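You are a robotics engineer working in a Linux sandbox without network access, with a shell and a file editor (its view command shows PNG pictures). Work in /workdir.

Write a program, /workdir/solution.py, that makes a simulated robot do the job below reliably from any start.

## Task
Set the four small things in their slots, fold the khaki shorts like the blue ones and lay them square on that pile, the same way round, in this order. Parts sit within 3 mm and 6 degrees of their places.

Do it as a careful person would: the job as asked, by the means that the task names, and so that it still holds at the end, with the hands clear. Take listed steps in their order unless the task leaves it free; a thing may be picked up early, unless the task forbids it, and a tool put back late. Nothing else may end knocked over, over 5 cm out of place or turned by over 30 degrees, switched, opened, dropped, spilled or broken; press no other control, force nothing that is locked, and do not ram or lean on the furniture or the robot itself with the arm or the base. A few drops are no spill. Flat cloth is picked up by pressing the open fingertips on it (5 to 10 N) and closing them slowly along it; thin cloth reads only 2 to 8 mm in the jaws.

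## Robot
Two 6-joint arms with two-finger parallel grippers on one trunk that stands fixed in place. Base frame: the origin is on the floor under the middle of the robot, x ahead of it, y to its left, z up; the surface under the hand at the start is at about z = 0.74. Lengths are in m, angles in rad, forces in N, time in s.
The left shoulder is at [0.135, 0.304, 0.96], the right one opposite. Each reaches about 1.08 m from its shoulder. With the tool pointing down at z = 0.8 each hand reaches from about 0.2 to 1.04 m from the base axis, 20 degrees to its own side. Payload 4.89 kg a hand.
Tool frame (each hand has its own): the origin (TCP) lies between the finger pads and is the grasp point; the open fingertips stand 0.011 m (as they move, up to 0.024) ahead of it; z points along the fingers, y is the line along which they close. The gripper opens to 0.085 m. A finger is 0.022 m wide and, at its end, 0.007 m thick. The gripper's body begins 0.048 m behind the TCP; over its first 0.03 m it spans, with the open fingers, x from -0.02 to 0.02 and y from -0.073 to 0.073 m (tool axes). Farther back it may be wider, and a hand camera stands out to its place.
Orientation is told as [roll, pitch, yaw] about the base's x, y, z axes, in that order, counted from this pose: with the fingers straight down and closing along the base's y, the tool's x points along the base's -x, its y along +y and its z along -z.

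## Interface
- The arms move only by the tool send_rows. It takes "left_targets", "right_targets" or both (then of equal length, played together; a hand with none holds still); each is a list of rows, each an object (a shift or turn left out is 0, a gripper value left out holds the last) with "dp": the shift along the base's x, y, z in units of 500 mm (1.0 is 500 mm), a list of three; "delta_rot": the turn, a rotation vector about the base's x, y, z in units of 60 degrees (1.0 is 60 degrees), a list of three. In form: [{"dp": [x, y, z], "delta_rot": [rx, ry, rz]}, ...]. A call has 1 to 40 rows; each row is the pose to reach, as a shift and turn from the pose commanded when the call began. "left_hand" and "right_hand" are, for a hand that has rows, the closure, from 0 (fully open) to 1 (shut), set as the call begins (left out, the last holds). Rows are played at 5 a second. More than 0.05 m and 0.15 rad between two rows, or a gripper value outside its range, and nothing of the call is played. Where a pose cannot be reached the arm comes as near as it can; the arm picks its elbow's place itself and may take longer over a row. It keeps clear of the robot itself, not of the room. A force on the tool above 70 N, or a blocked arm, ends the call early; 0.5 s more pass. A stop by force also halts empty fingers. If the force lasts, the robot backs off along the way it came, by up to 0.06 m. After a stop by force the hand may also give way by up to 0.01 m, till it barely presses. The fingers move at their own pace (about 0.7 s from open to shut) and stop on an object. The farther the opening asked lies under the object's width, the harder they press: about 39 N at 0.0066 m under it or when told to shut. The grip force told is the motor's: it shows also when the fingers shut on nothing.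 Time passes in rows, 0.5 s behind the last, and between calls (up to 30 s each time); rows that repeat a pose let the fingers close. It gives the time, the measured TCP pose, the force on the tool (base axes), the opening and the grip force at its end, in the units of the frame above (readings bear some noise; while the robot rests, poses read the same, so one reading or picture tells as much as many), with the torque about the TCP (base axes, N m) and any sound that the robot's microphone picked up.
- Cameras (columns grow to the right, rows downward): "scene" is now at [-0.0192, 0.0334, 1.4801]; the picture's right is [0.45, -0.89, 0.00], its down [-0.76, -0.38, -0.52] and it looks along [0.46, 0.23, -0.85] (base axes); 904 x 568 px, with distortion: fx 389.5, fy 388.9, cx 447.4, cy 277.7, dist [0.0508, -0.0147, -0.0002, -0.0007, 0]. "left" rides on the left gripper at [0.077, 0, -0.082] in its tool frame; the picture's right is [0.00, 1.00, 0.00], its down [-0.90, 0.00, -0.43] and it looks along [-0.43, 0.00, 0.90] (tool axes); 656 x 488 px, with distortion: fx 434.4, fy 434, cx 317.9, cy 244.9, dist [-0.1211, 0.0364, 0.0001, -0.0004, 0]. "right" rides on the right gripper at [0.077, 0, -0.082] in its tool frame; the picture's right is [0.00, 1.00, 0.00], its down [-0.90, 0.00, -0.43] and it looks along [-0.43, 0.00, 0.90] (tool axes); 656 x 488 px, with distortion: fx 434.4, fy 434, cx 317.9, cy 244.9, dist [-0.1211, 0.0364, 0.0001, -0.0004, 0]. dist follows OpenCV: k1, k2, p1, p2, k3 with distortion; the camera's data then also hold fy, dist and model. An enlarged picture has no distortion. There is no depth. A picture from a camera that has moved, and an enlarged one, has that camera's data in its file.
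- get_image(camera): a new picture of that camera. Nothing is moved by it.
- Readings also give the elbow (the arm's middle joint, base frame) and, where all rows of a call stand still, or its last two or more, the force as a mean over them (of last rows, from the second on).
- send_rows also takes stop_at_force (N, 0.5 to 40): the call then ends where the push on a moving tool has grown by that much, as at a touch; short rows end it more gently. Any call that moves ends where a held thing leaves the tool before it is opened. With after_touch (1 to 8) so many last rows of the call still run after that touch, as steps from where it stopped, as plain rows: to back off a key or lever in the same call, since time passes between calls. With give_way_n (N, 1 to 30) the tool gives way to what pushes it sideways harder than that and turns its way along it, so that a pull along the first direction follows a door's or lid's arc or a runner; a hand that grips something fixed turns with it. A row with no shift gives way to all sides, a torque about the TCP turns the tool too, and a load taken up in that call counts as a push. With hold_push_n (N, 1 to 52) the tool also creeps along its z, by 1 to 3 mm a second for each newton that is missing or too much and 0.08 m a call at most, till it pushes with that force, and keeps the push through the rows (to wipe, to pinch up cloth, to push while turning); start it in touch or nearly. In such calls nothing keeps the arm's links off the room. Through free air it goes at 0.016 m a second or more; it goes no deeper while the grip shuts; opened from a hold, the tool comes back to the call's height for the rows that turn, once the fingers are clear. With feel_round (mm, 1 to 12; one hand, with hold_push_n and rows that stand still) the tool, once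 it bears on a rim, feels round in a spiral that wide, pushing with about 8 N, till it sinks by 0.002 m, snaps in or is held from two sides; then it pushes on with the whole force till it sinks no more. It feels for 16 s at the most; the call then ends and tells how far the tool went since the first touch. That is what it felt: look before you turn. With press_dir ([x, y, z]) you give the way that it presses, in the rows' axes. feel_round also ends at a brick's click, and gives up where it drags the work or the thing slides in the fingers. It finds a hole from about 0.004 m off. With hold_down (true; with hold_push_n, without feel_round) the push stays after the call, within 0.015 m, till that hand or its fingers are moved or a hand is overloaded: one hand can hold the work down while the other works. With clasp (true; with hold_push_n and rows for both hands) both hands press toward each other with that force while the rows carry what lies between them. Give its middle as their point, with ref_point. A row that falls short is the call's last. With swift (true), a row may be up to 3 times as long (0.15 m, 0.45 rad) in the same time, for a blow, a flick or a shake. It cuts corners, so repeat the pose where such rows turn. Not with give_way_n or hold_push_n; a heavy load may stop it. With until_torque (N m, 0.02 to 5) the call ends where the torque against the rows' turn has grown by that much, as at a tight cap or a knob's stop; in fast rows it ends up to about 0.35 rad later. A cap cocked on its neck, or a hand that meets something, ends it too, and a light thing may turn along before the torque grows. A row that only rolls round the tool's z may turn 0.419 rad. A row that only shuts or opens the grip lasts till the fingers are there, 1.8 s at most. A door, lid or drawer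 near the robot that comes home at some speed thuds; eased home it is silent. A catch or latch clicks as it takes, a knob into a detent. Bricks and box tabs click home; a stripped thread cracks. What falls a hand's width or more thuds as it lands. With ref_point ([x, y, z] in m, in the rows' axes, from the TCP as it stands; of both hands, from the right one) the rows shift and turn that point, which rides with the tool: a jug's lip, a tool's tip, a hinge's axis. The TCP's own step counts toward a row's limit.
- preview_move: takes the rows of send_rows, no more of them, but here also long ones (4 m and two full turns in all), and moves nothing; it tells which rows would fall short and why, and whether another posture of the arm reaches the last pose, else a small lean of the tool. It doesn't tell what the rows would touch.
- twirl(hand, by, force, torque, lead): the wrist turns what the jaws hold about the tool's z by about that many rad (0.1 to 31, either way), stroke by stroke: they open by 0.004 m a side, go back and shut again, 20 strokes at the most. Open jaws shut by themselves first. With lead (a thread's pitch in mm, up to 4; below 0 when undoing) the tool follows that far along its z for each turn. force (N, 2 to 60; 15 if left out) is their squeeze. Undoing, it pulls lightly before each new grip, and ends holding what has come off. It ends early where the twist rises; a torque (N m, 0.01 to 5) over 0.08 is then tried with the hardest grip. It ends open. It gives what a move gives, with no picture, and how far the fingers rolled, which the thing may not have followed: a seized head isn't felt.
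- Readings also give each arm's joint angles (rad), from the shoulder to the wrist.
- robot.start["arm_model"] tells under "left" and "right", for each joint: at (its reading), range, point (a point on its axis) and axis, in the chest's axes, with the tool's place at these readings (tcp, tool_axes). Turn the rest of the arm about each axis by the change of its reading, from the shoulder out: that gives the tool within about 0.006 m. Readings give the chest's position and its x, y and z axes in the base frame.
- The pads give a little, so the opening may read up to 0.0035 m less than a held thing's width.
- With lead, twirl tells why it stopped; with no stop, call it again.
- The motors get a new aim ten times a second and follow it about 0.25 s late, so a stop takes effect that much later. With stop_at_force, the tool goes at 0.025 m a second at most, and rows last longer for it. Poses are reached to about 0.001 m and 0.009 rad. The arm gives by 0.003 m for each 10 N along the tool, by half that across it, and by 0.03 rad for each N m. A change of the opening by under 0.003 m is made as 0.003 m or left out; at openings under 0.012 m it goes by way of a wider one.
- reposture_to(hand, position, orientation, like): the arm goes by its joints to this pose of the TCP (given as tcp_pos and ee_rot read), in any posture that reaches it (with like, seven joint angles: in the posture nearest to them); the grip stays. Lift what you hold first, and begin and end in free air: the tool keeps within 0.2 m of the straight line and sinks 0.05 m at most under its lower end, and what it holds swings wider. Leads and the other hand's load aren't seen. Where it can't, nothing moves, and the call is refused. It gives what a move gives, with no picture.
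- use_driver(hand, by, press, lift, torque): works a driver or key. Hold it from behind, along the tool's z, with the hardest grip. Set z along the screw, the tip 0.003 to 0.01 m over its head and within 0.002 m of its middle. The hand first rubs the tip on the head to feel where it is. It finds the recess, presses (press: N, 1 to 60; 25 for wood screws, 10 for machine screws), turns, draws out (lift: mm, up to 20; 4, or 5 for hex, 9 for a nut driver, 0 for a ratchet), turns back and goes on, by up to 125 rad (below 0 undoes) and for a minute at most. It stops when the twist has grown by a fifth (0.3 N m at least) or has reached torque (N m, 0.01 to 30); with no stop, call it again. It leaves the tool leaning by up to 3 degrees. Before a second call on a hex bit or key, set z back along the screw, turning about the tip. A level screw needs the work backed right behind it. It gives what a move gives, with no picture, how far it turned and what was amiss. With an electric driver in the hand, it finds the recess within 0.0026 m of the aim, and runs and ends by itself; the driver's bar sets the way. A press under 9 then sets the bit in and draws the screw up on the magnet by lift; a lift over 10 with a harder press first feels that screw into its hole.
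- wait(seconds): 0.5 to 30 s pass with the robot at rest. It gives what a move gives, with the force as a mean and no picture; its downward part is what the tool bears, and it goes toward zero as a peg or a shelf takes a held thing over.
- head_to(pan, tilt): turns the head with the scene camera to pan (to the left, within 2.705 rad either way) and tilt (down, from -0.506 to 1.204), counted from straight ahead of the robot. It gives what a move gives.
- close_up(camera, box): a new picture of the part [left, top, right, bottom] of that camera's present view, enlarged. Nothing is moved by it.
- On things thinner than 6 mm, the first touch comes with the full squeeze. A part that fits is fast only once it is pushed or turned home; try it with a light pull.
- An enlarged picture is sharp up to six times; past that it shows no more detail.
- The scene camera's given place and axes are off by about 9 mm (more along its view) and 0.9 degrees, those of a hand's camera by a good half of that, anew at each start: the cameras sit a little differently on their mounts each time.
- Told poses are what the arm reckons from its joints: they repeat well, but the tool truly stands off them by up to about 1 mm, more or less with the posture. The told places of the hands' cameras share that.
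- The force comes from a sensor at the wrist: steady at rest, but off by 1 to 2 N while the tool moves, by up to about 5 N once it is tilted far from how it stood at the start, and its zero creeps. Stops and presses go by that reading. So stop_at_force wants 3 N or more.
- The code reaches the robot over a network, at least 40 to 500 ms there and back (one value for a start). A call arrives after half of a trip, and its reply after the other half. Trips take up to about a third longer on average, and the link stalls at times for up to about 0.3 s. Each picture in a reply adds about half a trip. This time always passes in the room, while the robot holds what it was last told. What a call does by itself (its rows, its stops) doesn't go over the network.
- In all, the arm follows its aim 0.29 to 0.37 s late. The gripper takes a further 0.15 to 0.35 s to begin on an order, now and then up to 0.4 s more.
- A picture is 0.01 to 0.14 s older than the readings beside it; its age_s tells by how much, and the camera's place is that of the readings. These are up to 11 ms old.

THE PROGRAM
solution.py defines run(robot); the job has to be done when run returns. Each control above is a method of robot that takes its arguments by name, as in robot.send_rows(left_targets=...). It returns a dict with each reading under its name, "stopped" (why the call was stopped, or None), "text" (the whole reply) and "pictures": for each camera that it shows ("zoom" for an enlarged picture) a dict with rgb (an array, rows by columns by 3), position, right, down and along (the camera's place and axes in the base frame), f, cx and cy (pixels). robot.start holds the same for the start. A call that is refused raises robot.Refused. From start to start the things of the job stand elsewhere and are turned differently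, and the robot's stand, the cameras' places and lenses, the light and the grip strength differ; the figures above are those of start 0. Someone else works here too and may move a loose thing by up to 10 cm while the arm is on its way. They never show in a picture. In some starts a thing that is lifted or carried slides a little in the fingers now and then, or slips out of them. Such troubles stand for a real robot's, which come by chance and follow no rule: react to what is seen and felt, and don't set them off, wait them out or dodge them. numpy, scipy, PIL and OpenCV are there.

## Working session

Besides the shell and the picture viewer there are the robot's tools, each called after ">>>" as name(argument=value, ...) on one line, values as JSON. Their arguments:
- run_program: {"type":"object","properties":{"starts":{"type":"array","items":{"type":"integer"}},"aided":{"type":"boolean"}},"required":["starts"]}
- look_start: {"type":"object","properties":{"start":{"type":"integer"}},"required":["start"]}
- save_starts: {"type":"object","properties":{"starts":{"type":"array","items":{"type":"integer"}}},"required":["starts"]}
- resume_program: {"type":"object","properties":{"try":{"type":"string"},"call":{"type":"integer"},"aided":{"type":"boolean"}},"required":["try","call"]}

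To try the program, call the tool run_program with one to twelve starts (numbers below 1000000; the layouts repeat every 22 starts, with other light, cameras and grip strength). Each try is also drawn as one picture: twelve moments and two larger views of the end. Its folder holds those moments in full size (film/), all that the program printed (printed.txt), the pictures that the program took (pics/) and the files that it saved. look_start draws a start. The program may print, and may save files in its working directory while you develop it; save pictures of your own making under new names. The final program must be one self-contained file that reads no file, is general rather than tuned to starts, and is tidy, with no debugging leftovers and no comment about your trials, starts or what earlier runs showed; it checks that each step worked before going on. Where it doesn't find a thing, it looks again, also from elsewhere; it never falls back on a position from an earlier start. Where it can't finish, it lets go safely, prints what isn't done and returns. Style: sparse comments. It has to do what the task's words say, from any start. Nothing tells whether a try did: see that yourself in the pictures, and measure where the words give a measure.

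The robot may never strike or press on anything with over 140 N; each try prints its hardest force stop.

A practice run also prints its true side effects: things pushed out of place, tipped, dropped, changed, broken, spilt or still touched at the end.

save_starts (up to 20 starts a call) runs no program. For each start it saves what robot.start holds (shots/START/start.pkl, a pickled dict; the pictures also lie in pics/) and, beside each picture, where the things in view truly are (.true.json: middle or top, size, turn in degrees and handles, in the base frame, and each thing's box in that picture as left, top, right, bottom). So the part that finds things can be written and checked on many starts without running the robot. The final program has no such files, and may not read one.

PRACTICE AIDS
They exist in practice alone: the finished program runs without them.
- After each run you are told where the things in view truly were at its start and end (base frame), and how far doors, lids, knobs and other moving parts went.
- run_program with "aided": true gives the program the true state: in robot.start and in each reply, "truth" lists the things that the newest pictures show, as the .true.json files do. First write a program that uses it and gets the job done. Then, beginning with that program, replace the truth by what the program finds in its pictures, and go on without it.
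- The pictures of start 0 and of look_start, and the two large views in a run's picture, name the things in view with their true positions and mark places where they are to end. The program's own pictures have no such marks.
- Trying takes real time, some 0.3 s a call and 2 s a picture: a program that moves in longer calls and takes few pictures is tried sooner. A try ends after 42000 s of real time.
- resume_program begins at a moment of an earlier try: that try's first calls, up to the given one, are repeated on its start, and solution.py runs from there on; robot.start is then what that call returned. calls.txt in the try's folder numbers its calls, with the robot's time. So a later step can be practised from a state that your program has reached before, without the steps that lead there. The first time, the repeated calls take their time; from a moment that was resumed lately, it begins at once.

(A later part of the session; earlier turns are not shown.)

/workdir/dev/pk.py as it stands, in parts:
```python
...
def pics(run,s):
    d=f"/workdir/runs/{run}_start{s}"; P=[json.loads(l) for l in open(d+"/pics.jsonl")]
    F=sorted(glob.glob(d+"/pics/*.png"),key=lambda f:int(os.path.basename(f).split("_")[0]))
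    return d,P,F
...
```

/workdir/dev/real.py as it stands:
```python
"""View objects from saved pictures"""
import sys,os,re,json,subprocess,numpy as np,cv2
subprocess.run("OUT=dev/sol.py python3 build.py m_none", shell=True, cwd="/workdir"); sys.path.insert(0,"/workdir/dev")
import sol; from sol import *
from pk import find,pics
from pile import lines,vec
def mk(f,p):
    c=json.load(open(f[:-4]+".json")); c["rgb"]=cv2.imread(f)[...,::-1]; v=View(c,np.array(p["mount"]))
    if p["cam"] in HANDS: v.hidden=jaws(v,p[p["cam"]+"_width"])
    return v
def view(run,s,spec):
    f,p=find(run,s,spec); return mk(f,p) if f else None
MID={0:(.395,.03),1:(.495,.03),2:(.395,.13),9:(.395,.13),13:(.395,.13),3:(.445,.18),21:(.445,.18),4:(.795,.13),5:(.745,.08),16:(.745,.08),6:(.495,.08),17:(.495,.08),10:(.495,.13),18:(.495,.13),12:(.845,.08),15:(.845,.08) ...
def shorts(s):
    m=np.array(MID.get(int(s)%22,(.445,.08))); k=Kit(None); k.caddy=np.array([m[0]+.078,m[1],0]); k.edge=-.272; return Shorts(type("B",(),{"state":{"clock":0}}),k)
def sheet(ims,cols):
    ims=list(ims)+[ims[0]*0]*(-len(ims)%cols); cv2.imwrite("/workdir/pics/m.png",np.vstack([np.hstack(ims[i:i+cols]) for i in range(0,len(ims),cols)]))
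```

```bash
cd /workdir; sed -n 140,400p src/f_shorts.py
```

```text
        b.go(h, (p + 0.07 * UP, R), (p + 0.03 * UP, R), grip=width, rest=1, **FAST)
        b.go(h, (p - 0.008 * UP, R), stop_at_force=4)
        trace(b, "touch", h); peek(b, h)  # dev
        b.go(h, b.pose[h], grip=0, rows=3, hold_push_n=8, press_dir=[0, 0, -1])
        trace(b, "pinch", h)  # dev
        self.last = np.array(xy)
        if b.width(h) < least:
            self.let_go(h, width=width)
            self.pinch(h, xy, R, 0.085, z)
        self.check(h)

    def let_go(self, *hands, width=0.04, rise=0.0):
        b = self.bot
        b.move({**{h: b.pose[h] for h in hands}, "rows": 4}, {h: b.shifted(h, rise * UP - 0.07 * b.pose[h][1][:, 2]) for h in hands}, grip={h: width for h in hands}, step=0.03)

    def stroke_off(self, way, *hands, height):
        """Lets go, and strokes the pinched edge flat with the trailing finger."""
        b, width, stops = self.bot, 0.06, [{}, {}, {}]
        for h in hands:
            p, R = b.pose[h]
            length = next((s for s in np.arange(0, 0.06, 0.005) if self.off_board(p[:2] + (s + 0.035) * way) < 0.025), 0.06)
            end, R = nearest(h, at(p[:2] + length * way, TABLE + 0.06), R)
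            tips = np.array([[x, y, fingertip(width)] for x in (-0.011, 0.011) for y in (-width / 2, width / 2)]) @ R.T
            z = TABLE + height - tips[:, 2].min()
            for stop, q in zip(stops, (at(p, z), at(end, z), at(end, z + 0.06))):
                stop[h] = q, R
        b.move({**{h: b.pose[h] for h in hands}, "rows": 4}, {**stops[0], "rows": 2}, {**stops[1], "rows": 5}, stops[2], grip={h: width for h in hands})

    def hoist(self, h):
        """Takes the cloth straight up, then to the middle, where the other hand can get at it."""
        b = self.bot
        p, R = b.pose[h]
        stops = [{h: nearest(h, at([max(p[0], self.front + 0.08), p[1]], 1.3), R, 0.78), "rows": 7}] if p[2] < 1.2 else []
        self.bring(*stops, {h: level(h, self.top, 1.57), "rows": 14}, **FAST)
        b.go(OTHER[h], beside(OTHER[h]), grip=0.085, **FAST)
        trace(b, "hoisted", h)  # dev

    def withdraw(self, h):
        if np.linalg.norm(self.bot.pose[h][0] - parked(h)[0]) > 0.01:
            self.let_go(h, width=0.085, rise=0.05)
            self.bot.go(h, parked(h), **FAST)

    def regain(self):
        """Returns a hand that has the cloth, with the other one free."""
        holder = next(filter(self.holds, HANDS), None)
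        for h in HANDS:
            if h != holder:
                self.withdraw(h)
        return holder or self.pick_up()

    def pick_up(self):
        b, h, patch = self.bot, "left", self.find()
        inside = grid(patch.middle, (0.2, 0.2), 0, 0.015)[..., :2].reshape(-1, 2)
        far = np.linalg.norm(inside - SHOULDER[h][:2], axis=1)
        over_board = self.off_board(inside) < 0.04
        depth = -polygon_distance(inside, patch.ring[::3])
        xy = inside[(np.minimum(depth, 0.06) - 0.1 * np.linalg.norm(inside - patch.middle, axis=1) - np.maximum(far - 0.95, 0) * 0.5 - 0.05 * over_board).argmax()]
        R = pitched(h, at(xy, 0.81), aim(heading(xy - SHOULDER[h][:2])))
        on_pile = self.pile is not None and polygon_distance((xy - self.pile[:2]) @ rot2(self.pile[2]), FOLDED) < 0.03
        trace(b, "found", h, xy, patch.area, patch.middle)  # dev
        if patch.area < 0.055 and not on_pile:
            b.go(h, (at(xy, TABLE + 0.19), R), (at(xy, TABLE + 0.085), R), **FAST)
            b.jaw(h, 0, rest=1)
            trace(b, "grabbed", h)  # dev
        if not self.holds(h):
            self.pinch(h, xy, R, 0.06, RIM + 0.02 if on_pile or self.off_board(xy) < 0.04 else TABLE + 0.008)
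        return h

    # -- in the air

    def silhouette(self, x):
        """The hanging cloth as the head sees it, on an upright plane: a mask indexed by y and z, and its points."""
        view = self.bot.look("scene")
        X = np.stack(np.meshgrid(x, np.arange(-0.4, 0.401, 0.005), np.arange(0.85, 1.5, 0.005), indexing="ij"), -1)[0]
        return biggest(view.sample(X, khaki(view, self.board)), (abs(X[..., 1]) < 0.2) & (X[..., 2] > 1.15)) > 0, X

    def take_tip(self, h):
        """Takes the lowest corner of the cloth that hangs from the other hand."""
        b, holder = self.bot, OTHER[h]
        axis = self.top + [0.015, -0.01 * SIDE[holder], 0]
        mask, X = self.silhouette(axis[0])
        if mask.sum() < 100:
            raise Trouble("no cloth hangs from the hand")
        height = max(0.97, X[mask][:, 2].min() + 0.02)
        for attempt, (catch, bite) in enumerate(((0.7, 0.028), (1.2, 0.028), (0.45, 0.022), (1.0, 0.035), (0.7, 0.022))):
            groups = []
            for azimuth in (1.3, 0.45):
                R = aim(-SIDE[h] * azimuth, 1.13)
                b.go(h, (at(axis, height) - R @ (LENS + 0.3 * LENS_AXES[:, 2]), R), grip=0.085, **FAST)
                groups.append([(view, khaki(view, self.board)) for view in [b.look(h) for _ in range(3)]])
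            tip = hanging_tip(groups, axis, height, bite)
            trace(b, "tip", h, tip, height)  # dev
            if tip is None:
                height = max(0.95, height + (-0.08, 0.16)[attempt % 2])
                continue
            if tip[2] < 0.98:
                before = b.pose[holder][0]
                b.go(holder, level(holder, self.top + 0.06 * UP, 1.57, 1.7), rows=5, rest=1)
                axis, tip = (p + b.pose[holder][0] - before for p in (axis, tip))
            for tilt in (1.57, 1.43, 1.3, 1.15):
                R, under = aim(-SIDE[h] * catch, tilt), tip - 0.062 * UP
                way = [{h: (p, R)} for p in (under - 0.11 * R[:, 2], under, tip)]
                wrist = under[2] + 0.242 * np.cos(tilt) - 0.1 * np.sin(tilt)
                if wrist > RIM + 0.098 and "short" not in b.preview(*way):
                    break
            b.move(way[0], way[1], {**way[2], "rows": 3}, **FAST)
            b.jaw(h, 0, rest=1)
            trace(b, "took", h, tilt); peek(b, h)  # dev
            if self.holds(h, 0.0014):
                return
            b.move(way[2], way[1], way[0], grip={h: 0.085}, rows=2, **FAST)
            self.check(holder)
            height = tip[2]
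        raise Trouble("the hanging corner couldn't be caught")

    def wheel(self, upper, lower, sweep, length, middle, ends):
        """Swings the two hands about their middle, the upper one out to its own side."""
        b = self.bot
        (p, R), (q, Q) = b.pose[upper], b.pose[lower]
        start, stops = np.linalg.norm(p - q), []
        for s in np.arange(1, 15) / 14:
            arm = (start + (length - start) * min(1, 2.5 * s) - 0.03 * np.sin(np.pi * s)) / 2 * np.array([0, SIDE[upper] * np.sin(sweep * s), np.cos(sweep * s)])
            arm += (1 - s) * (p - q - start * UP) / 2
            centre = (1 - s) * (p + q) / 2 + s * middle
            stops.append({upper: (centre + arm, blend(R, ends[upper], s)), lower: (centre - arm, blend(Q, ends[lower], s))})
        self.bring(*stops, **FAST)

    def swap(self, upper):
        """Brings the lower hand to the top; the upper one lets go at the bottom."""
        b, lower = self.bot, OTHER[upper]
        length = min(0.42, 0.9 * np.linalg.norm(b.pose[upper][0] - b.pose[lower][0]))
        middle = self.top - length / 2 * np.array([0, 0.24 * SIDE[lower], 0.97])
        self.wheel(upper, lower, 2.9, length, middle, {upper: level(upper, middle, 0, 0.9)[1], lower: level(lower, middle, 1.57)[1]})
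        away = b.shifted(upper, [0, 0.05 * SIDE[upper], 0] - 0.14 * b.pose[upper][1][:, 2])
        b.move({upper: b.pose[upper], "rows": 4}, {upper: away, "rows": 3}, {upper: beside(upper)}, grip={upper: 0.085}, **FAST)
        trace(b, "swapped", lower)  # dev
        self.check(lower)

    def spread(self, upper):
        """Holds the cloth out between the hands. Returns None if it hangs evenly from both hems, else the hand to keep it."""
        b, lower = self.bot, OTHER[upper]
        length = np.linalg.norm(b.pose[upper][0] - b.pose[lower][0])
        middle = self.top - [0.04, 0, 0.09]
        self.wheel(upper, lower, np.pi / 2, min(0.62, length - 0.025), middle, {h: aim(0, 0.9, 1.57 * SIDE[h]) for h in HANDS})
        mask, X = self.silhouette(middle[0])
        if mask.sum() < 100:
            raise Trouble("no cloth hangs from the hands")
        P = X[mask]
        bottom = P[P[:, 2] < P[:, 2].min() + 0.07]
        side, drop = bottom[:, 1].mean(), middle[2] - bottom[:, 2].mean() + 0.03
        trace(b, "spread", length, np.ptp(bottom[:, 1]), side, drop)  # dev
        if np.ptp(bottom[:, 1]) > 0.27 and abs(side) < 0.075 and drop > 0.36:
            self.drop = np.clip(drop, 0.41, 0.46)
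            return None
        return lower if abs(side) < 0.075 else "right" if side > 0 else "left"

    def take_hems(self, holder):
        """Goes from lowest corner to lowest corner till each hand has the outer corner of a hem."""
        b = self.bot
        self.hoist(holder)
        misses = 0
        for attempt in range(6):
            self.take_tip(OTHER[holder])
            misses = misses + 1 if np.linalg.norm(b.pose["left"][0] - b.pose["right"][0]) < 0.58 else 0
            if attempt in (0, 3) or misses:
                self.swap(holder)
                holder = OTHER[holder]
                if misses > 3:
                    break
                continue
            holder = self.spread(holder)
            if holder is None:
                return
            other = OTHER[holder]
            b.move({holder: level(holder, self.top + [0, 0.05 * SIDE[holder], 0], 1.57), other: level(other, self.top + [-0.04, 0.25 * SIDE[other], -0.39], 0, 0.9)}, rows=10, **FAST)
            self.let_go(other, width=0.085)
            b.move({holder: level(holder, self.top, 1.57), other: beside(other)}, rows=7, **FAST)
            self.check(holder)
        self.put_down()
        raise Trouble("the hems weren't found")

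    # -- on the bench

    def lay_out(self):
        """Drags the shorts out flat beside the board, the waistband toward the robot and within the right arm's reach."""
        b = self.bot
        x = max(self.front + 0.06, min(0.54, 0.62 - 0.8 * self.middle[1]))
        y = np.clip(np.sqrt(max(0, 0.915 ** 2 - (x - 0.055) ** 2)) - 0.236, self.middle[1] + 0.34, self.middle[1] + 0.41)
        start, span = max(x - 0.19, self.front + 0.015, 0.325), b.pose["left"][0][1] - b.pose["right"][0][1]

        def both(height):
            lying = self.drop - height
            tilt = np.interp(lying, [0, 0.17], [0.25 * (start > 0.38), 0.88])
            middle = np.array([np.interp(lying, [0, 0.17, 0.24, 0.38], [start, x + 0.225, x + 0.31, x + 0.37]), np.interp(lying, [0.17, 0.33], [y, self.middle[1] + 0.41]), TABLE + height])
            poses = {}
            for h, roll in zip(HANDS, (1.2, -1.57)):
                p = middle + [0, SIDE[h] * (span - np.interp(height, [0.07, 0.2], [0.04, 0])) / 2, 0]
                R = aim(0.5 * tilt, tilt, 0.5 * tilt + roll)
                axes = lambda: leaned(h, p, R) if lying < 0.17 else R
                while posture(h, p, axes())[0] > 0.803 and p[0] > 0.3:
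                    p[0] -= 0.008
                poses[h] = p, axes()
            return poses
        self.glide(both(self.drop + 0.06))
        self.last = np.array([x + 0.07, y])
        b.move(*map(both, np.linspace(self.drop, 0.07, 12)), step=0.04)
        self.let_go(*HANDS, width=0.06, rise=0.08)
        b.go("right", (at([0.45, y - 0.5], 1.05), aim(0.6, 0.6)), **FAST)
        trace(b, "laid", x, y)  # dev

    def halve(self):
        """Lays the waistband's left end on its right one. Returns the doubled band's folded end and open end."""
        b, h = self.bot, "left"
        for _ in range(2):
            patch = self.cloth(self.overhead(h, self.last, 0.48, [-heading(self.last - SHOULDER[h][:2])]), TABLE + 0.002, TABLE + 0.005)
            left, right, error = patch.waistband(0) if patch.area > 0.05 else (None, None, 1)
            trace(b, "waistband", left, right, error, patch.area)  # dev
            if left is not None and right is not None:
                break
            self.last = self.last + [0.08, 0]
        if left is None or right is None or error > 0.014 or not 0.33 < np.linalg.norm(right - left) < 0.4:
            raise Trouble("the waistband doesn't lie flat")
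        u = unit(right - left)
        v = across(u)
        self.front_up = patch.front_up((left + right) / 2, v)
        trace(b, "face", self.front_up, patch.dip)  # dev
        if not self.front_up and self.spent() < PATIENCE:
            # lifted by this leg, they come down the other way up
            leg = (left + right) / 2 + 0.17 * u + 0.24 * v
            self.pinch(h, leg, pitched(h, at(leg, 0.83), aim(heading(v))), 0.06)
            raise Trouble("the shorts lie face down")
        start, end = left + 0.033 * v, right - 0.024 * u + 0.029 * v
        self.pinch(h, start, aim(heading(v)), 0.044)
        radius = np.linalg.norm(end - start) / 2
        arc = lambda t: at(start + (end - start) * (1 - np.cos(t)) / 2 + 0.51 * radius * np.sin(t) * v, TABLE + 0.029 + 0.6 * radius * np.sin(t) + 0.012 * t / np.pi)
        self.bring(*({h: (arc(t), aim(heading(v)))} for t in np.linspace(0, np.pi, 17)[1:]))
        trace(b, "halved"); peek(b, h)  # dev
        self.stroke_off(u, h, height=0.013)
        middle = (left + right) / 2
        patch = self.cloth(self.overhead(h, middle + 0.1 * v + 0.09 * u, 0.38, [heading(v) - heading(middle - SHOULDER[h][:2])]), TABLE + 0.003, TABLE + 0.008)
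        ends = [patch.corner(middle, u, v), patch.corner(right, -u, v)] if patch.area > 0.02 else [None]
        trace(b, "doubled", *ends, middle, right)  # dev
        if any(end is None for end in ends) or not 0.14 < np.linalg.norm(ends[1] - ends[0]) < 0.225:
            raise Trouble("the waistband isn't folded in half")
        return ends

    def take_pair(self, yaw, grips, width, least=0.0):
        """Pinches two corners from outside; a grip is a place, the way inward (from yaw) and the hand's roll."""
        b = self.bot
        b.go("left", nearest("left", at(grips["left"][0] + rot2(yaw) @ [0, 0.12], 1.0), aim(yaw, 0, grips["left"][2] - grips["left"][1])), **FAST)
        for h in ("right", "left"):
            xy, inward, roll = grips[h]
            self.pinch(h, xy, pitched(h, at(xy, 0.83), aim(yaw + inward, 0.17, roll)), width, least=least if h == "left" else 0)
            b.go(h, b.shifted(h, 0.01 * UP))
        self.rolls = {h: roll - inward for h, (_, inward, roll) in grips.items()}
        self.apart = np.linalg.norm((b.pose["left"][0] - b.pose["right"][0])[:2])

    def bar(self, p, yaw, tilt=0.0, sag=0.0):
        """Poses of both hands with an edge between them, the left one at p and the right one lower by the angle sag."""
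        frame = spin(yaw) @ turn([sag, 0, 0])
        poses = {h: (p - frame[:, 1] * self.apart * (h == "right"), frame @ aim(0, tilt, self.rolls[h])) for h in HANDS}
```

```bash
cd /workdir; sed -n 400,580p src/f_shorts.py; cat src/m_final.py src/m_dev1.py src/m_tow.py
```

```text
        poses = {h: (p - frame[:, 1] * self.apart * (h == "right"), frame @ aim(0, tilt, self.rolls[h])) for h in HANDS}
        inward = max((nearest(h, q, R)[0] - q for h, (q, R) in poses.items()), key=np.linalg.norm)
        return {h: (q + inward, leaned(h, q + inward, R)) for h, (q, R) in poses.items()}

    def tauten(self, p, yaw, most):
        b = self.bot
        self.apart = min(self.apart + 0.025, most)
        b.move(self.bar(p, yaw), step=0.002, stop_at_force=4)
        self.apart = np.linalg.norm(b.pose["left"][0] - b.pose["right"][0]) - 0.002
        self.check(*HANDS)

    def take_band(self, fold, ends):
        """Lifts the shorts by both ends of the doubled waistband."""
        b = self.bot
        u = unit(ends - fold)
        v = across(u)
        self.take_pair(heading(v), {"left": (fold + 0.018 * u + 0.021 * v, 0, 1.57), "right": (ends - 0.028 * u + 0.021 * v, 0, -1.57)}, 0.048)
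        top = np.array([max(self.front + 0.05, min(fold[0] + 0.1, 0.62)), min(fold[1], 0.36), 1.29])
        self.bring(self.bar(at((fold + top[:2]) / 2 + [0.05, 0], 1.05), heading(v) / 2), self.bar(top, 0), step=0.04)
        self.tauten(top, 0, 0.17)
        trace(b, "hanging", self.apart); peek(b, "scene")  # dev

    def laying(self, corner, yaw, x, z, tilt=0.0):
        """The hands' poses over a site. Hanging, the flared legs swing toward the centre fold, which a slant makes up for."""
        share = np.clip((z - 0.27) / 0.1, 0, 1)
        return self.bar(at(corner + rot2(yaw) @ [x, -0.018 - z * SKEW * share], TABLE + z), yaw - SKEW * share, tilt, SAG * share)

    def site(self):
        """Where the crease is to meet the centre fold, and the fold's heading: left of the board if both arms get there."""
        yaw = -0.785
        corners = [self.middle + offset for offset in ((0.315, 0.375), (0.33, 0.325), (0.345, 0.28))]
        corners = [corner for corner in corners if np.linalg.norm(corner + rot2(yaw) @ [-0.11, -0.17] - SHOULDER["right"][:2]) < 1.01]
        if not corners:
            return np.array([max(0.5, self.front + 0.028), self.middle[1] - (0.147 if self.front > 0.47 else 0.16)]), 0.0
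        clear = lambda corner: "would meet" not in self.bot.preview(*(self.laying(corner, yaw, *way) for way in LEGS))
        return next(filter(clear, corners), corners[-1]), yaw

    def fold(self):
        """Lays the legs down, then the waist back over them."""
        b = self.bot
        corner, yaw = self.site()
        stop = lambda way: self.laying(corner, yaw, *way)
        self.glide(stop(LEGS[0]))
        trace(b, "over site", corner - self.middle, yaw); peek(b, "scene")  # dev
        first = (b.pose["left"][0][:2] - corner) @ rot2(yaw)[:, 0]
        self.bring(*map(stop, [*np.linspace((first, LEGS[0][1]), LEGS[1], 5)[1:], *LEGS[2:]]), step=0.035)
        trace(b, "legs", first); peek(b, "scene")  # dev
        self.last = corner + rot2(yaw) @ [0.136, -0.15]
        self.bring(*map(stop, ((0, 0.255), (0.11, 0.21), (0.195, 0.125), (0.24, 0.045))), step=0.035)
        self.stroke_off(rot2(yaw)[:, 0], *HANDS, height=0.015)
        b.go("right", b.shifted("right", [-0.05, -0.1, 0.15]), parked("right"), grip=0.085, **FAST)
        return yaw

    def pack(self, yaw, ground, slack):
        """Outline and place of the folded shorts, if they are smooth and in shape."""
        patch = self.cloth(self.overhead("left", self.last, 0.48, shift=0.04), ground + 0.003, ground + 0.013)
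        if patch.area < 0.03:
            raise Trouble("the folded shorts weren't seen")
        patch.points = patch.points[patch.points[:, 1] > self.middle[1] - 0.39]
        place, error = patch.fit([yaw])
        out = polygon_distance(patch.local(place), HULL).max()
        gap = -polygon_distance(patch.local(place), FOLDED).min()
        trace(self.bot, "pack", place, error, np.ptp(patch.local(place), axis=0) - np.ptp(FOLDED, axis=0), out, -gap, patch.creased(place, ground + 0.025), patch.whole)  # dev
        if max(1.4 * out, 0.7 * gap) > slack or patch.creased(place, ground + 0.025) > 0.06:
            raise Trouble("the fold came out untidy")
        return patch, place

    def landing(self, yaw):
        y = self.middle[1] + 0.32
        x = min(self.middle[0] + 0.12, SHOULDER["right"][0] + np.sqrt(1.04 ** 2 - (y - SHOULDER["right"][1]) ** 2))
        way = (0.31, 0.36), (0.31, 0.3), (0.25, 0.255), (0.17, 0.195), (0.08, 0.125), (0, 0.055)
        return [self.bar(at([x, y] + rot2(yaw) @ [back, self.apart], TABLE + z), yaw) for back, z in way]

    def ferry(self, patch, place, grip):
        """Carries the folded shorts over the board, hanging from both ends of the crease; the left hand keeps its hold."""
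        b, xy = self.bot, patch.local(place)
        y = FOLDED[-1, 1] + 0.04
        end = place[:2] + rot2(place[2]) @ [xy[np.argsort(abs(xy[:, 1] - y) + (xy[:, 0] > 0))[:5], 0].mean() + 0.02, y]
        end[0] = max(end[0], self.front + 0.035)
        yaw = heading(across(end - grip[0]))
        self.take_pair(yaw, {"left": grip, "right": (end, 0, -1.57)}, 0.06, THICK)
        start = b.pose["left"][0][:2]
        top = at(start + rot2(yaw) @ [0.14, 0], TABLE + 0.36)
        self.bring(self.bar(at(start + rot2(yaw) @ [0.05, 0], TABLE + 0.17), yaw), self.bar(top, yaw), step=0.04)
        self.tauten(top, yaw, 0.235)
        trace(b, "pack up", self.apart); peek(b, "scene")  # dev
        yaw = next((yaw for yaw in (-0.85, -0.7) if "would meet" not in b.preview(*self.landing(yaw))), -0.55)
        first, *rest = self.landing(yaw)
        self.glide(first)
        self.bring(*rest, step=0.035)
        trace(b, "landed", yaw); peek(b, "scene")  # dev
        self.let_go("right", rise=0.04)
        b.go("right", b.shifted("right", [-0.1, -0.2, 0.1]), parked("right"), grip=0.085, **FAST)
        return yaw

    def take_corner(self, patch, place):
        """Gets the folded shorts' thickest corner into the left hand, on the pile's side of the board. Returns their heading."""
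        h, yaw = "left", place[2]
        corner, out = place[:2] + rot2(yaw) @ FOLDED[0], rot2(yaw + DIAGONAL)[:, 0]
        xy = corner + (((patch.points - corner) @ out).max() - 0.02) * out
        if place[1] < self.middle[1] - 0.1:
            return self.ferry(patch, place, (xy, DIAGONAL - np.pi, -1.57))
        self.pinch(h, xy, pitched(h, at(xy, 0.83), aim(yaw + DIAGONAL - np.pi, 0.17, -1.57)), 0.06, least=THICK)
        return yaw

    def draw(self, yaw):
        """Draws the folded shorts onto the pile by that corner, slowly and well lifted, so that the pile stays put."""
        b, h = self.bot, "left"
        start, last = b.pose[h][0] + 0.024 * b.pose[h][1][:, 2], self.pile[2] + DIAGONAL
        goal = self.pile[:2] + rot2(self.pile[2]) @ FOLDED[0] - 0.035 * rot2(last)[:, 0]
        lag = 0.3 * (self.pile[2] - yaw) - 0.19
        places, headings = tow(start[:2], yaw + DIAGONAL, goal, last + lag)
        heights = np.interp(np.linspace(0, 1, len(places)), [0, 0.15, 0.85, 1], [start[2], PILE_TOP + 0.09, PILE_TOP + 0.09, PILE_TOP + 0.02])
        tilts = 0.6 * np.clip((1.05 - np.linalg.norm(places - SHOULDER[h][:2], axis=1)) / 0.1, 0.15, 1)
        stops = [{h: tip_at(h, at(xy, z), aim(ahead + np.pi, tilt, -1.57)), "rows": 3 if np.linalg.norm(xy - self.pile[:2]) < 0.24 else 1}
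                 for xy, z, ahead, tilt in zip(places, heights, headings, tilts)]
        self.bring(*stops[1:], step=0.04)
        trace(b, "drawn", goal, headings[-1] - last); peek(b, h)  # dev
        self.let_go(h, width=0.035, rise=0.03)
        self.last = self.pile[:2]

    def check_stack(self, slack):
        patch, place = self.pack(self.pile[2], PILE_TOP, slack)
        X = grid(self.pile, (0.24, 0.24), PILE_TOP - 0.004, 0.002)
        showing = (X[patch.view.sample(X, blue(patch.view)) > 0, :2] - self.pile[:2]) @ rot2(self.pile[2])
        # blue outside the pile's old outline tells how far it was dragged along
        low, high = np.percentile(np.vstack([showing, [0, 0]]), [2, 98], axis=0)
        dragged = np.minimum(low - FOLDED.min(0), 0) + np.maximum(high - FOLDED.max(0), 0)
        xy = patch.local(self.pile) - dragged
        over = np.r_[FOLDED.min(0) - xy.min(0), xy.max(0) - FOLDED.max(0)]
        size = np.ptp(patch.local(place), axis=0) - np.ptp(FOLDED, axis=0)
        trace(self.bot, "edges", over, place - self.pile, size, dragged)  # dev
        if abs(np.r_[over, size]).max() > slack or abs(place[2] - self.pile[2]) > 5 * slack:
            raise Trouble("the shorts don't lie square on the pile")

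    def put_down(self):
        """Sets what the hands hold down on the free part of the bench, and parks them."""
        b = self.bot
        for h in ("right", "left"):
            p, R = b.pose[h]
            if self.holds(h) and not self.holds(OTHER[h]) and p[2] > 0.95:
                self.withdraw(OTHER[h])
                self.last = np.array([max(0.55, self.front + 0.17), self.middle[1] + (0.42 if h == "left" else -0.27)])
                b.go(h, nearest(h, at(p, max(p[2], 1.5)), R, 0.78), nearest(h, at(self.last, 1.5), aim(0, 0.9, SIDE[h]), 0.78), rows=7, rest=3, **FAST)
                b.go(h, nearest(h, at(self.last, 0.86), aim(0, 0.3, SIDE[h])), rows=12, **FAST)
            self.withdraw(h)

    def spent(self):
        return self.bot.state["clock"] - self.begun

    def attempt(self):
        self.bot.call("head_to", pan=0, tilt=0.35)
        self.take_hems(self.regain())
        self.lay_out()
        self.take_band(*self.halve())
        yaw = self.fold()
        self.find_pile()
        slack = np.interp(self.spent(), [200, PATIENCE], [0.022, 0.026])
        self.draw(self.take_corner(*self.pack(yaw, TABLE, slack + (0.003 if self.spent() < PATIENCE else 0.02))))
        self.check_stack(slack)

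    def stack(self):
        """Starts over whenever a check fails, for as long as there is time. Returns what is amiss in the end, if anything."""
        while True:
            try:
                self.attempt()
                amiss = None if self.front_up else "they are folded with their front outward"
                break
            except Trouble as trouble:
                amiss = str(trouble)
                trace(self.bot, "TROUBLE", amiss)  # dev
                if self.spent() > PATIENCE:
                    break
        self.put_down()
        return amiss


def run(robot):
    bot = Bot(robot)
    kit, amiss = Kit(bot), "the small things come first"
    try:
        kit.survey()
        kit.seat_all()
    except Trouble as trouble:
        print(f"Stopped: {trouble}.")
    if kit.done == set(PARTS):
        amiss = Shorts(bot, kit).stack()
        kit.verify()
        kit.seat_all()
    for h in HANDS:
        bot.go(h, bot.shifted(h, 0.05 * UP), parked(h), grip=0.085, **FAST)
    for name in sorted(set(PARTS) - kit.done):
        print(f"Not done: the {name} isn't in its slot.")
    if amiss:
        print(f"Not done: the shorts aren't neatly on the pile ({amiss}).")


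def job(robot):
    bot = Bot(robot)
    kit, amiss = Kit(bot), "the small things come first"
    try:
        kit.survey()
        kit.seat_all()
    except Trouble as trouble:
        print(f"Stopped: {trouble}.")
    if kit.done == set(PARTS):
        amiss = Shorts(bot, kit).stack()
        kit.verify()
        kit.seat_all()
    for h in HANDS:
        bot.go(h, bot.shifted(h, 0.05 * UP), parked(h), grip=0.085, **FAST)
    for name in sorted(set(PARTS) - kit.done):
        print(f"Not done: the {name} isn't in its slot.")
    if amiss:
        print(f"Not done: the shorts aren't neatly on the pile ({amiss}).")


VARIANTS = {}


def run(robot):
    dev_open(); globals().update(VARIANTS.get(dev_start(), {}))
    init, stack = Shorts.__init__, Shorts.stack
    def timed(self):
        LIMIT[0] = self.begun + 268; trace(self.bot, "done", self.kit.done)
        r = stack(self); LIMIT[0] = 1e9; trace(self.bot, "END", r); return r
    Shorts.stack = timed
    try:
        job(robot)
    except TimeoutError:
        print("cap")
    except Exception:
        LOG[0].write(traceback.format_exc()); print(traceback.format_exc()[-120:])


def slabs(b):
    T = sorted([t for t in b.state.get("truth") or [] if "folded" in t["name"]], key=lambda t: -t.get("middle", t.get("centre"))[2])
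    return [np.round(np.r_[1000 * np.array(t.get("middle", t.get("centre"))), t.get("turn", t.get("yaw"))], 1).tolist() for t in T]


def run(robot):
    dev_open()
    b = Bot(robot)
    b.mount["left"] = np.array([-0.0017, 0.0037, -0.0061, 0.0037, 0.0069, -0.0013])
    kit = Kit(b); kit.caddy = np.array([0.5723, 0.1302, 0.0003]); kit.edge = -0.272
    s = Shorts(b, kit); s.pile = np.array([0.5448, 0.999, -0.1218])
    PEEK[0] = False; V.update(EXP)
    try:
        s.draw(-0.8284)
        s.check_stack(0.03)
    except Trouble as t:
        print(t)
    print("end", slabs(b))
    print(*[l.split("| L")[0] for l in open("log.txt") if "pack" in l or "edges" in l or "STOP" in l or "straight" in l or "pinch" in l or "ASTRAY" in l], sep="\n")


EXP = dict(over=-0.06)
```

```bash
cd /workdir; ls runs/029_start173 runs/029_start173/film; tail -25 runs/029_start173/calls.txt | cut -c1-200; grep "] pile\|] pack\|] drawn\|] edges\|] pinch\|TROUBLE" runs/029_start173/log.txt | cut -c1-220 | tail -12; cat dev/blue.py | head -40
```

```text
runs/029_start173:
calls.txt
film
film.png
log.txt
pics
pics.jsonl
printed.txt
solution.py

runs/029_start173/film:
00_0s.png
01_22s.png
02_44s.png
03_80s.png
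04_105s.png
05_134s.png
06_169s.png
07_208s.png
08_251s.png
09_307s.png
10_383s.png
11_440s.png
219 390.5 s preview_move
220 392.9 s send_rows
221 396.6 s send_rows
222 396.9 s get_image
223 401.0 s send_rows
224 405.2 s send_rows
225 405.5 s get_image
226 407.2 s send_rows
227 407.5 s get_image
228 408.0 s get_image
229 408.4 s get_image
230 410.5 s send_rows
231 410.8 s get_image
232 411.2 s get_image
233 411.7 s get_image
234 412.3 s preview_move
235 414.4 s send_rows
236 418.0 s send_rows
237 418.3 s get_image
238 422.4 s send_rows
239 422.7 s get_image
240 428.4 s send_rows
241 434.4 s send_rows
242 438.2 s send_rows
243 440.1 s send_rows
[253.7|2827] pinch left | L [0.589, 0.698, 0.769] [0.9, -3.0, 8.9] 0.0032 R [0.45, -0.01, 1.05] [0.8, 0.4, -0.1] 0.0605 
[278.8|3332] pinch right | L [0.563, 0.612, 0.996] [0.0, -0.2, -0.2] 0.0851 R [0.545, 0.346, 0.768] [1.2, 0.5, 7.2] 0.0063 
[287.1|3633] pinch left | L [0.554, 0.492, 0.768] [1.8, -2.4, 8.2] 0.0053 R [0.545, 0.345, 0.774] [0.7, 1.1, 0.5] 0.0063 
[323.4|4728] pile [0.5179, 0.9307, -0.1896] 0.0031 0.0695 True | L [0.498, 0.929, 1.132] [-0.4, -0.9, -1.5] 0.0851 R [0.42, -0.6, 1.131] [-0.4, -0.3, 0.5] 0.0851 
[326.3|4736] pack [0.7585, 0.252, -0.7974] 0.0053 [0.0078, -0.0203] 0.0043 -0.0244 0.0 True | L [0.686, 0.219, 1.112] [-0.8, -0.2, 0.4] 0.0851 R [0.419, -0.6, 1.13] [0.0, -0.2, -0.1] 0.0851 
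[336.9|5046] pinch left | L [0.772, 0.434, 0.771] [0.8, -2.9, 8.4] 0.008 R [0.419, -0.6, 1.13] [0.0, 0.0, 0.2] 0.0851 
[350.3|5680] drawn [0.4314, 1.0763] -0.0089 | L [0.425, 1.088, 0.808] [1.5, -1.2, 2.3] 0.0073 R [0.419, -0.6, 1.13] [0.0, 0.1, 0.6] 0.0851 
[357.1|5797] pack [0.5005, 0.9268, -0.2672] 0.0062 [-0.0004, -0.0232] 0.0028 -0.0264 0.0 True | L [0.581, 0.899, 1.108] [0.3, -1.0, -1.4] 0.0851 R [0.419, -0.6, 1.13] [0.0, 0.2, 0.5] 0.0851 
[357.1|5797] edges [-0.0487, 0.0261, 0.0567, -0.0421] [-0.0175, -0.0039, -0.0776] [-0.0004, -0.0232] [-0.0673, 0.0458] | L [0.581, 0.899, 1.108] [0.3, -1.0, -1.4] 0.0851 R [0.419, -0.6, 1.13] [0.0, 0.2, 0.5] 0.0851 
[357.1|5797] TROUBLE the shorts don't lie square on the pile | L [0.581, 0.899, 1.108] [0.3, -1.0, -1.4] 0.0851 R [0.419, -0.6, 1.13] [0.0, 0.2, 0.5] 0.0851 
[374.7|5987] pinch left | L [0.495, 0.952, 0.805] [-0.4, 0.6, 7.7] 0.0046 R [0.419, -0.6, 1.13] [0.0, 0.0, 0.4] 0.0851 
import sys,json,numpy as np
for s in sys.argv[2].split(","):
    P=[json.loads(l) for l in open(f"/workdir/runs/{sys.argv[1]}_start{s}/pics.jsonl")]; out=[]; last={}
    for p in P:
        for o in p["truth"] or []:
            n=o["name"]
            if "folded" in n or "towel" in n or "caddy" in n or "board" in n:
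                c=np.array(o.get("centre",o.get("middle"))); k=n[:6]+("T" if "folded" in n and c[2]>.756 else ""); y=o.get("yaw_deg",o.get("turn",o.get("yaw",0))) or 0
                if k in last and (np.linalg.norm(c-last[k][0])>.0025 or abs(y-last[k][1])>1.5): out.append(f"{p['t']:.0f} {k} {np.round(1000*(c-last[k][0])).astype(int).tolist()} {y-last[k][1]:.0f}deg"); last[k]=c,y
                last.setdefault(k,(c,y)); last[k+"t"]=p["t"]
    print(s,out,"last seen",{k[:-1]:round(v) for k,v in last.items() if k.endswith("t") and not isinstance(v,tuple)})
```

```bash
cd /workdir; python3 dev/blue.py 029 172 156 183 177 179 166 190 169 170 173 2>&1 | tail -30; python3 dev/blue.py 028 172 156 183 177 179 166 190 169 170 173 188 180 2>&1 | tail -30
```

```text
172 [] last seen {'slotte': 350, 'small ': 350, 'foldedT': 327, 'folded': 327, 'towel': 321}
172 [] last seen {'slotte': 397, 'small ': 397, 'foldedT': 305, 'folded': 305}
```

```bash
cd /workdir; for r in 027 028 029; do echo $r; python3 dev/blue.py $r $(ls -d runs/${r}_start* | sed 's/.*start//' | paste -sd,) | sed 's/last seen.*//' | cut -c1-200; done; cat dev/tows2.py | head -60
```

```text
027
154 [] 
155 [] 
156 [] 
157 [] 
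164 [] 
165 ['301 foldedT [-3, 1, 0] 0deg'] 
169 [] 
174 ['337 foldedT [-8, 4, 0] 1deg'] 
180 [] 
182 [] 
190 ['536 foldedT [-8, 6, 0] 2deg'] 
197 [] 
028
156 [] 
161 ['342 foldedT [-5, 3, 0] 1deg'] 
163 ['320 foldedT [-5, 3, 0] 1deg'] 
169 ['389 foldedT [-10, 12, 0] 3deg'] 
170 ['383 foldedT [-22, 19, 0] 4deg', '383 folded [-13, 9, 0] 2deg'] 
172 [] 
173 ['354 foldedT [-11, 11, 0] 2deg', '354 folded [-5, 4, 0] 0deg'] 
180 [] 
182 ['371 foldedT [-4, 3, 0] 1deg'] 
188 [] 
190 ['355 foldedT [-2, 2, 0] 1deg'] 
197 ['304 foldedT [-7, 3, 0] 1deg'] 
029
156 [] 
166 [] 
169 [] 
170 ['359 foldedT [-4, 4, 0] 1deg'] 
172 [] 
173 ['350 foldedT [-65, 53, 0] 9deg'] 
177 [] 
179 [] 
180 [] 
183 [] 
188 [] 
190 [] 
from real import *
import glob
T=[]
for d in sorted(glob.glob("/workdir/runs/02[78]_start*/log.txt")):
    run,s=d.split("/")[3].split("_start"); L=open(d).read().splitlines(); t=lambda l:float(l[1:].split("|")[0])
    for i,l in enumerate(L):
        if "] drawn" not in l: continue
        back=lambda tag:next((k for k in L[i::-1] if re.search(r"\] "+tag,k)),None)
        pile=vec(back(r"pile \[")); pile[2]=heading(rot2(pile[2])[:,0]); pk=back(r"pack \["); pre=vec(pk); ld=back("landed"); ferry=ld is not None and t(ld)>t(pk)
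        src=ld if ferry else back("pinch left"); P=np.array(eval(re.search(r"\| L (\[.*?\])",src).group(1)))
        yaw=float(re.search(r"landed (\S+)",ld).group(1)) if ferry else pre[2]
        post=next((k for k in L[i:] if "] pack [" in k),None)
        if not post: continue
        pv=vec(post); goal=vec(l); last=pile[2]+DIAGONAL
        places,heads=tow(P[:2],yaw+DIAGONAL,goal,last+.05); courses=np.array([heading(d) for d in np.diff(places,axis=0)])
        E=np.array(eval(re.search(r"\| L (\[.*?\])",l).group(1))); w=re.search(r"\| L \[.*?\] (\[.*?\]) ([\d.]+)",l)
        K=(pv[:2]+rot2(pv[2])@FOLDED[0]-pile[:2])@rot2(pile[2])-FOLDED[0]
        tr=[json.loads(q) for q in open(d.replace("log.txt","pics.jsonl"))]
        def kh(t0):
            p=min((q for q in tr if any("khaki" in o["name"] for o in q["truth"] or [])),key=lambda q:abs(q["t"]-t0)); return next(o for o in p["truth"] if "khaki" in o["name"])
        band=lambda o:heading(np.array(o["neck"][:2])-np.mean(o["own_corners"][2:],0)[:2])-np.pi/2
        fold=lambda o,K:heading(np.array(o["neck"][:2])-K)
        o0,o1=kh(t(src) if ferry else t(pk)),kh(t(post)); K0=P[:2]+.02*rot2(yaw+DIAGONAL)[:,0]; K1=goal+.03*rot2(last)[:,0]
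        T.append((run,s,ferry,P,yaw,pile,pv,places,heads,band(o0)-yaw,fold(o0,K0)-yaw,band(o1)-pile[2],fold(o1,K1)-pile[2]))
        print(run,s,"F" if ferry else " ","pre b/f %+.2f %+.2f post %+.2f %+.2f"%T[-1][-4:],"len %.2f turn %.2f endhitch %.2f maxhitch %.2f plan %.3f | yaw %+.3f K"%(np.linalg.norm(np.diff(places,axis=0),axis=1).sum(),last-yaw-DIAGONAL,courses[-1]-heads[-1],(courses-heads[1:]).max(),heads[-1]-last,pv[2]-pile[2]),w.group(2))
import pickle; pickle.dump(T,open("/tmp/tows2.pkl","wb"))
```

```bash
cd /workdir; python3 - <<'E'
import json
P=[json.loads(l) for l in open("runs/029_start173/pics.jsonl")]
for p in P:
    if 320<p["t"]<360:
        print(p["t"], p.get("camera"), [ (o["name"][:12], {k:v for k,v in o.items() if k not in("name","box")}) for o in p["truth"] or [] if "folded" in o["name"] or "towel" in o["name"]])
E
cat runs/029_start173/printed.txt | head -20; ls runs/029_start173/pics | tail -30
```

```text
323.4 None [('folded work ', {'centre': [0.517, 0.928, 0.764], 'size': [0.317, 0.278, 0.016], 'yaw': -100.0, 'tilt': 0, 'foot_top_z': [0.756, 0.772]}), ('folded work ', {'centre': [0.513, 0.937, 0.748], 'size': [0.317, 0.278, 0.016], 'yaw': -102.0, 'tilt': 0, 'foot_top_z': [0.737, 0.758]})]
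326.3 None []
333.1 None []
350.3 None [('folded work ', {'centre': [0.452, 0.981, 0.764], 'size': [0.317, 0.278, 0.016], 'yaw': -91.0, 'tilt': 0, 'foot_top_z': [0.756, 0.772]}), ('towel', {'centre': [0.473, 1.25, 0.76], 'corners': [[0.351, 1.303, 0.741], [0.361, 1.198, 0.756], [0.625, 1.192, 0.747], [0.579, 1.337, 0.748]], 'top_z': 0.808, 'own_corners': [[0.403, 1.292, 0.741], [0.361, 1.198, 0.756], [0.618, 1.209, 0.741], [0.569, 1.338, 0.741]], 'lies_open': 0.28})]
357.1 None [('folded work ', {'centre': [0.513, 0.937, 0.748], 'size': [0.317, 0.278, 0.016], 'yaw': -102.0, 'tilt': 0, 'foot_top_z': [0.737, 0.758]}), ('folded work ', {'centre': [0.452, 0.981, 0.764], 'size': [0.317, 0.278, 0.016], 'yaw': -91.0, 'tilt': 0, 'foot_top_z': [0.756, 0.772]})]
cap
249_right.json
249_right.png
250_right.json
250_right.png
252_right.json
252_right.png
253_right.json
253_right.png
254_right.json
254_right.png
258_right.json
258_right.png
262_scene.json
262_scene.png
264_left.json
264_left.png
265_left.json
265_left.png
266_left.json
266_left.png
268_left.json
268_left.png
269_left.json
269_left.png
270_left.json
270_left.png
274_left.json
274_left.png
276_scene.json
276_scene.png
```

```bash
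cd /workdir; ls -d runs/02[2-6]*; ls runs/025*/film; grep -n " 33[0-9]\.\| 34[0-9]\.\| 35[0-9]\." runs/029_start173/calls.txt; grep "mount\|] caddy\|] survey\|edge " runs/029_start173/log.txt | cut -c1-200 | head; cat src/z_dev.py; sed -n 1,40p src/e_clothsee.py | cut -c1-220
```

```text
runs/022_start194
runs/023_start194
runs/024_start194
runs/025_start194
runs/026_start194
00_305s.png
01_305s.png
02_305s.png
03_322s.png
04_322s.png
05_322s.png
06_322s.png
07_322s.png
08_322s.png
09_325s.png
10_325s.png
11_325s.png
188:188 330.8 s send_rows
189:189 333.1 s send_rows
190:190 333.4 s get_image
191:191 336.9 s send_rows
192:192 345.9 s send_rows
193:193 350.3 s send_rows
194:194 350.6 s get_image
195:195 354.8 s send_rows
196:196 357.1 s send_rows
197:197 357.4 s get_image
198:198 359.1 s head_to
[15.0|53] edge -0.272 | L [0.419, 0.057, 1.06] [0.4, 0.0, -1.7] 0.0851 R [0.42, -0.6, 1.13] [0.0, 0.1, 0.5] 0.0851 


import json, os, time, traceback
LIMIT = [1e9]; LOG = [None]; T0 = time.time()
def trace(b, *a):
    if LOG[0] is None: return
    if b.state['clock'] > LIMIT[0]: raise TimeoutError
    s = b.state; r = lambda v, n=3: np.round(v, n).tolist()
    f = lambda v: r(v, 4) if isinstance(v, (np.ndarray, float, np.floating)) else v
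    if a[0] == "pic":
        LOG[1].write(json.dumps(dict(t=s["clock"], cam=a[1], mount=b.mount[a[1]].tolist(), truth=s.get("truth"), **{k: s[k] for k in s if k.endswith(("_tcp_pos", "_ee_rot", "_width", "_force"))})) + "\n"); LOG[1].flush(); return
    print(f"[{s['clock']:.1f}|{time.time() - T0:.0f}]", *map(f, a), "| L", r(s["left_tcp_pos"]), r(s["left_force"], 1), s["left_width"], "R", r(s["right_tcp_pos"]), r(s["right_force"], 1), s["right_width"], (s["stopped"] or "")[:90], file=LOG[0], flush=True)
def dev_open():
    LOG[:] = open("log.txt", "w"), open("pics.jsonl", "w")
def dev_start():
    return int(os.getcwd().split("start")[-1])
PEEK = [True]
def peek(b, cam):
    if PEEK[0]: b.look(cam)
V = {}


# ---------------------------------------------------------------- seeing cloth

PILE_TOP = 0.772
# the shorts' half width against the distance below the waistband
WAIST, SEAM = 0.187, ([0, 0.04, 0.1, 0.16, 0.22, 0.27, 0.33, 0.475], [0.187, 0.187, 0.216, 0.243, 0.264, 0.277, 0.289, 0.31])
# outline of folded shorts: x runs from the crease to the waistband, y toward the centre fold
FOLDED = np.array([[-0.136, 0.1525], [0.136, 0.1525], [0.136, -0.0345], [0.096, -0.0345], [0.067, -0.0485], [0.067, -0.1575], [-0.078, -0.1365], [-0.136, -0.1245]])
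HULL = FOLDED[[0, 1, 2, 5, 6, 7]]
# the part of their top that has no seam or edge
PANEL = np.array([[-0.11, 0.125], [0.06, 0.125], [0.06, 0], [-0.11, -0.065]])


def greenness(view):
    """How much greener each pixel is than wood and wall, and which pixels are bluish."""
    L = logs(view.rgb, 1.2)
    green, warm = L @ np.float32([-1, 2, -1]), L[..., 0] - L[..., 2]
    lit = (L[..., 1] > np.log(22)) & ~view.hidden
    bluish = warm < np.percentile(warm[lit], 70) - 0.65
    return (green - np.percentile(green[lit & ~bluish], 25)) * (L[..., 1] > np.log(12)) * ~view.hidden, bluish


def tidy(mask, radius=2):
    return cv2.morphologyEx(cv2.morphologyEx(np.uint8(mask), cv2.MORPH_OPEN, disc(radius)), cv2.MORPH_CLOSE, disc(radius))


def biggest(mask, within=None):
    """The connected piece of a mask that has the most pixels (within a region), with its holes filled."""
    count, labels = cv2.connectedComponents(np.uint8(mask))
    votes = np.bincount(labels.ravel() if within is None else labels[within], minlength=count + 1)[1:]
    piece = np.uint8((labels == 1 + votes.argmax()) & (votes.max() > 0))
    return cv2.drawContours(piece, cv2.findContours(piece, cv2.RETR_EXTERNAL, cv2.CHAIN_APPROX_NONE)[0], -1, 1, -1)


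def khaki(view, board):
    """The shorts' pixels. The board (given by its corners) has nearly their hue, but is paler."""
    green, bluish = greenness(view)
    mask = (green > 0.115) & ~bluish
    behind = cover(view, [board]) if ((board - view.pos) @ view.R[:, 2] > 0.02).all() else np.zeros_like(mask)
```

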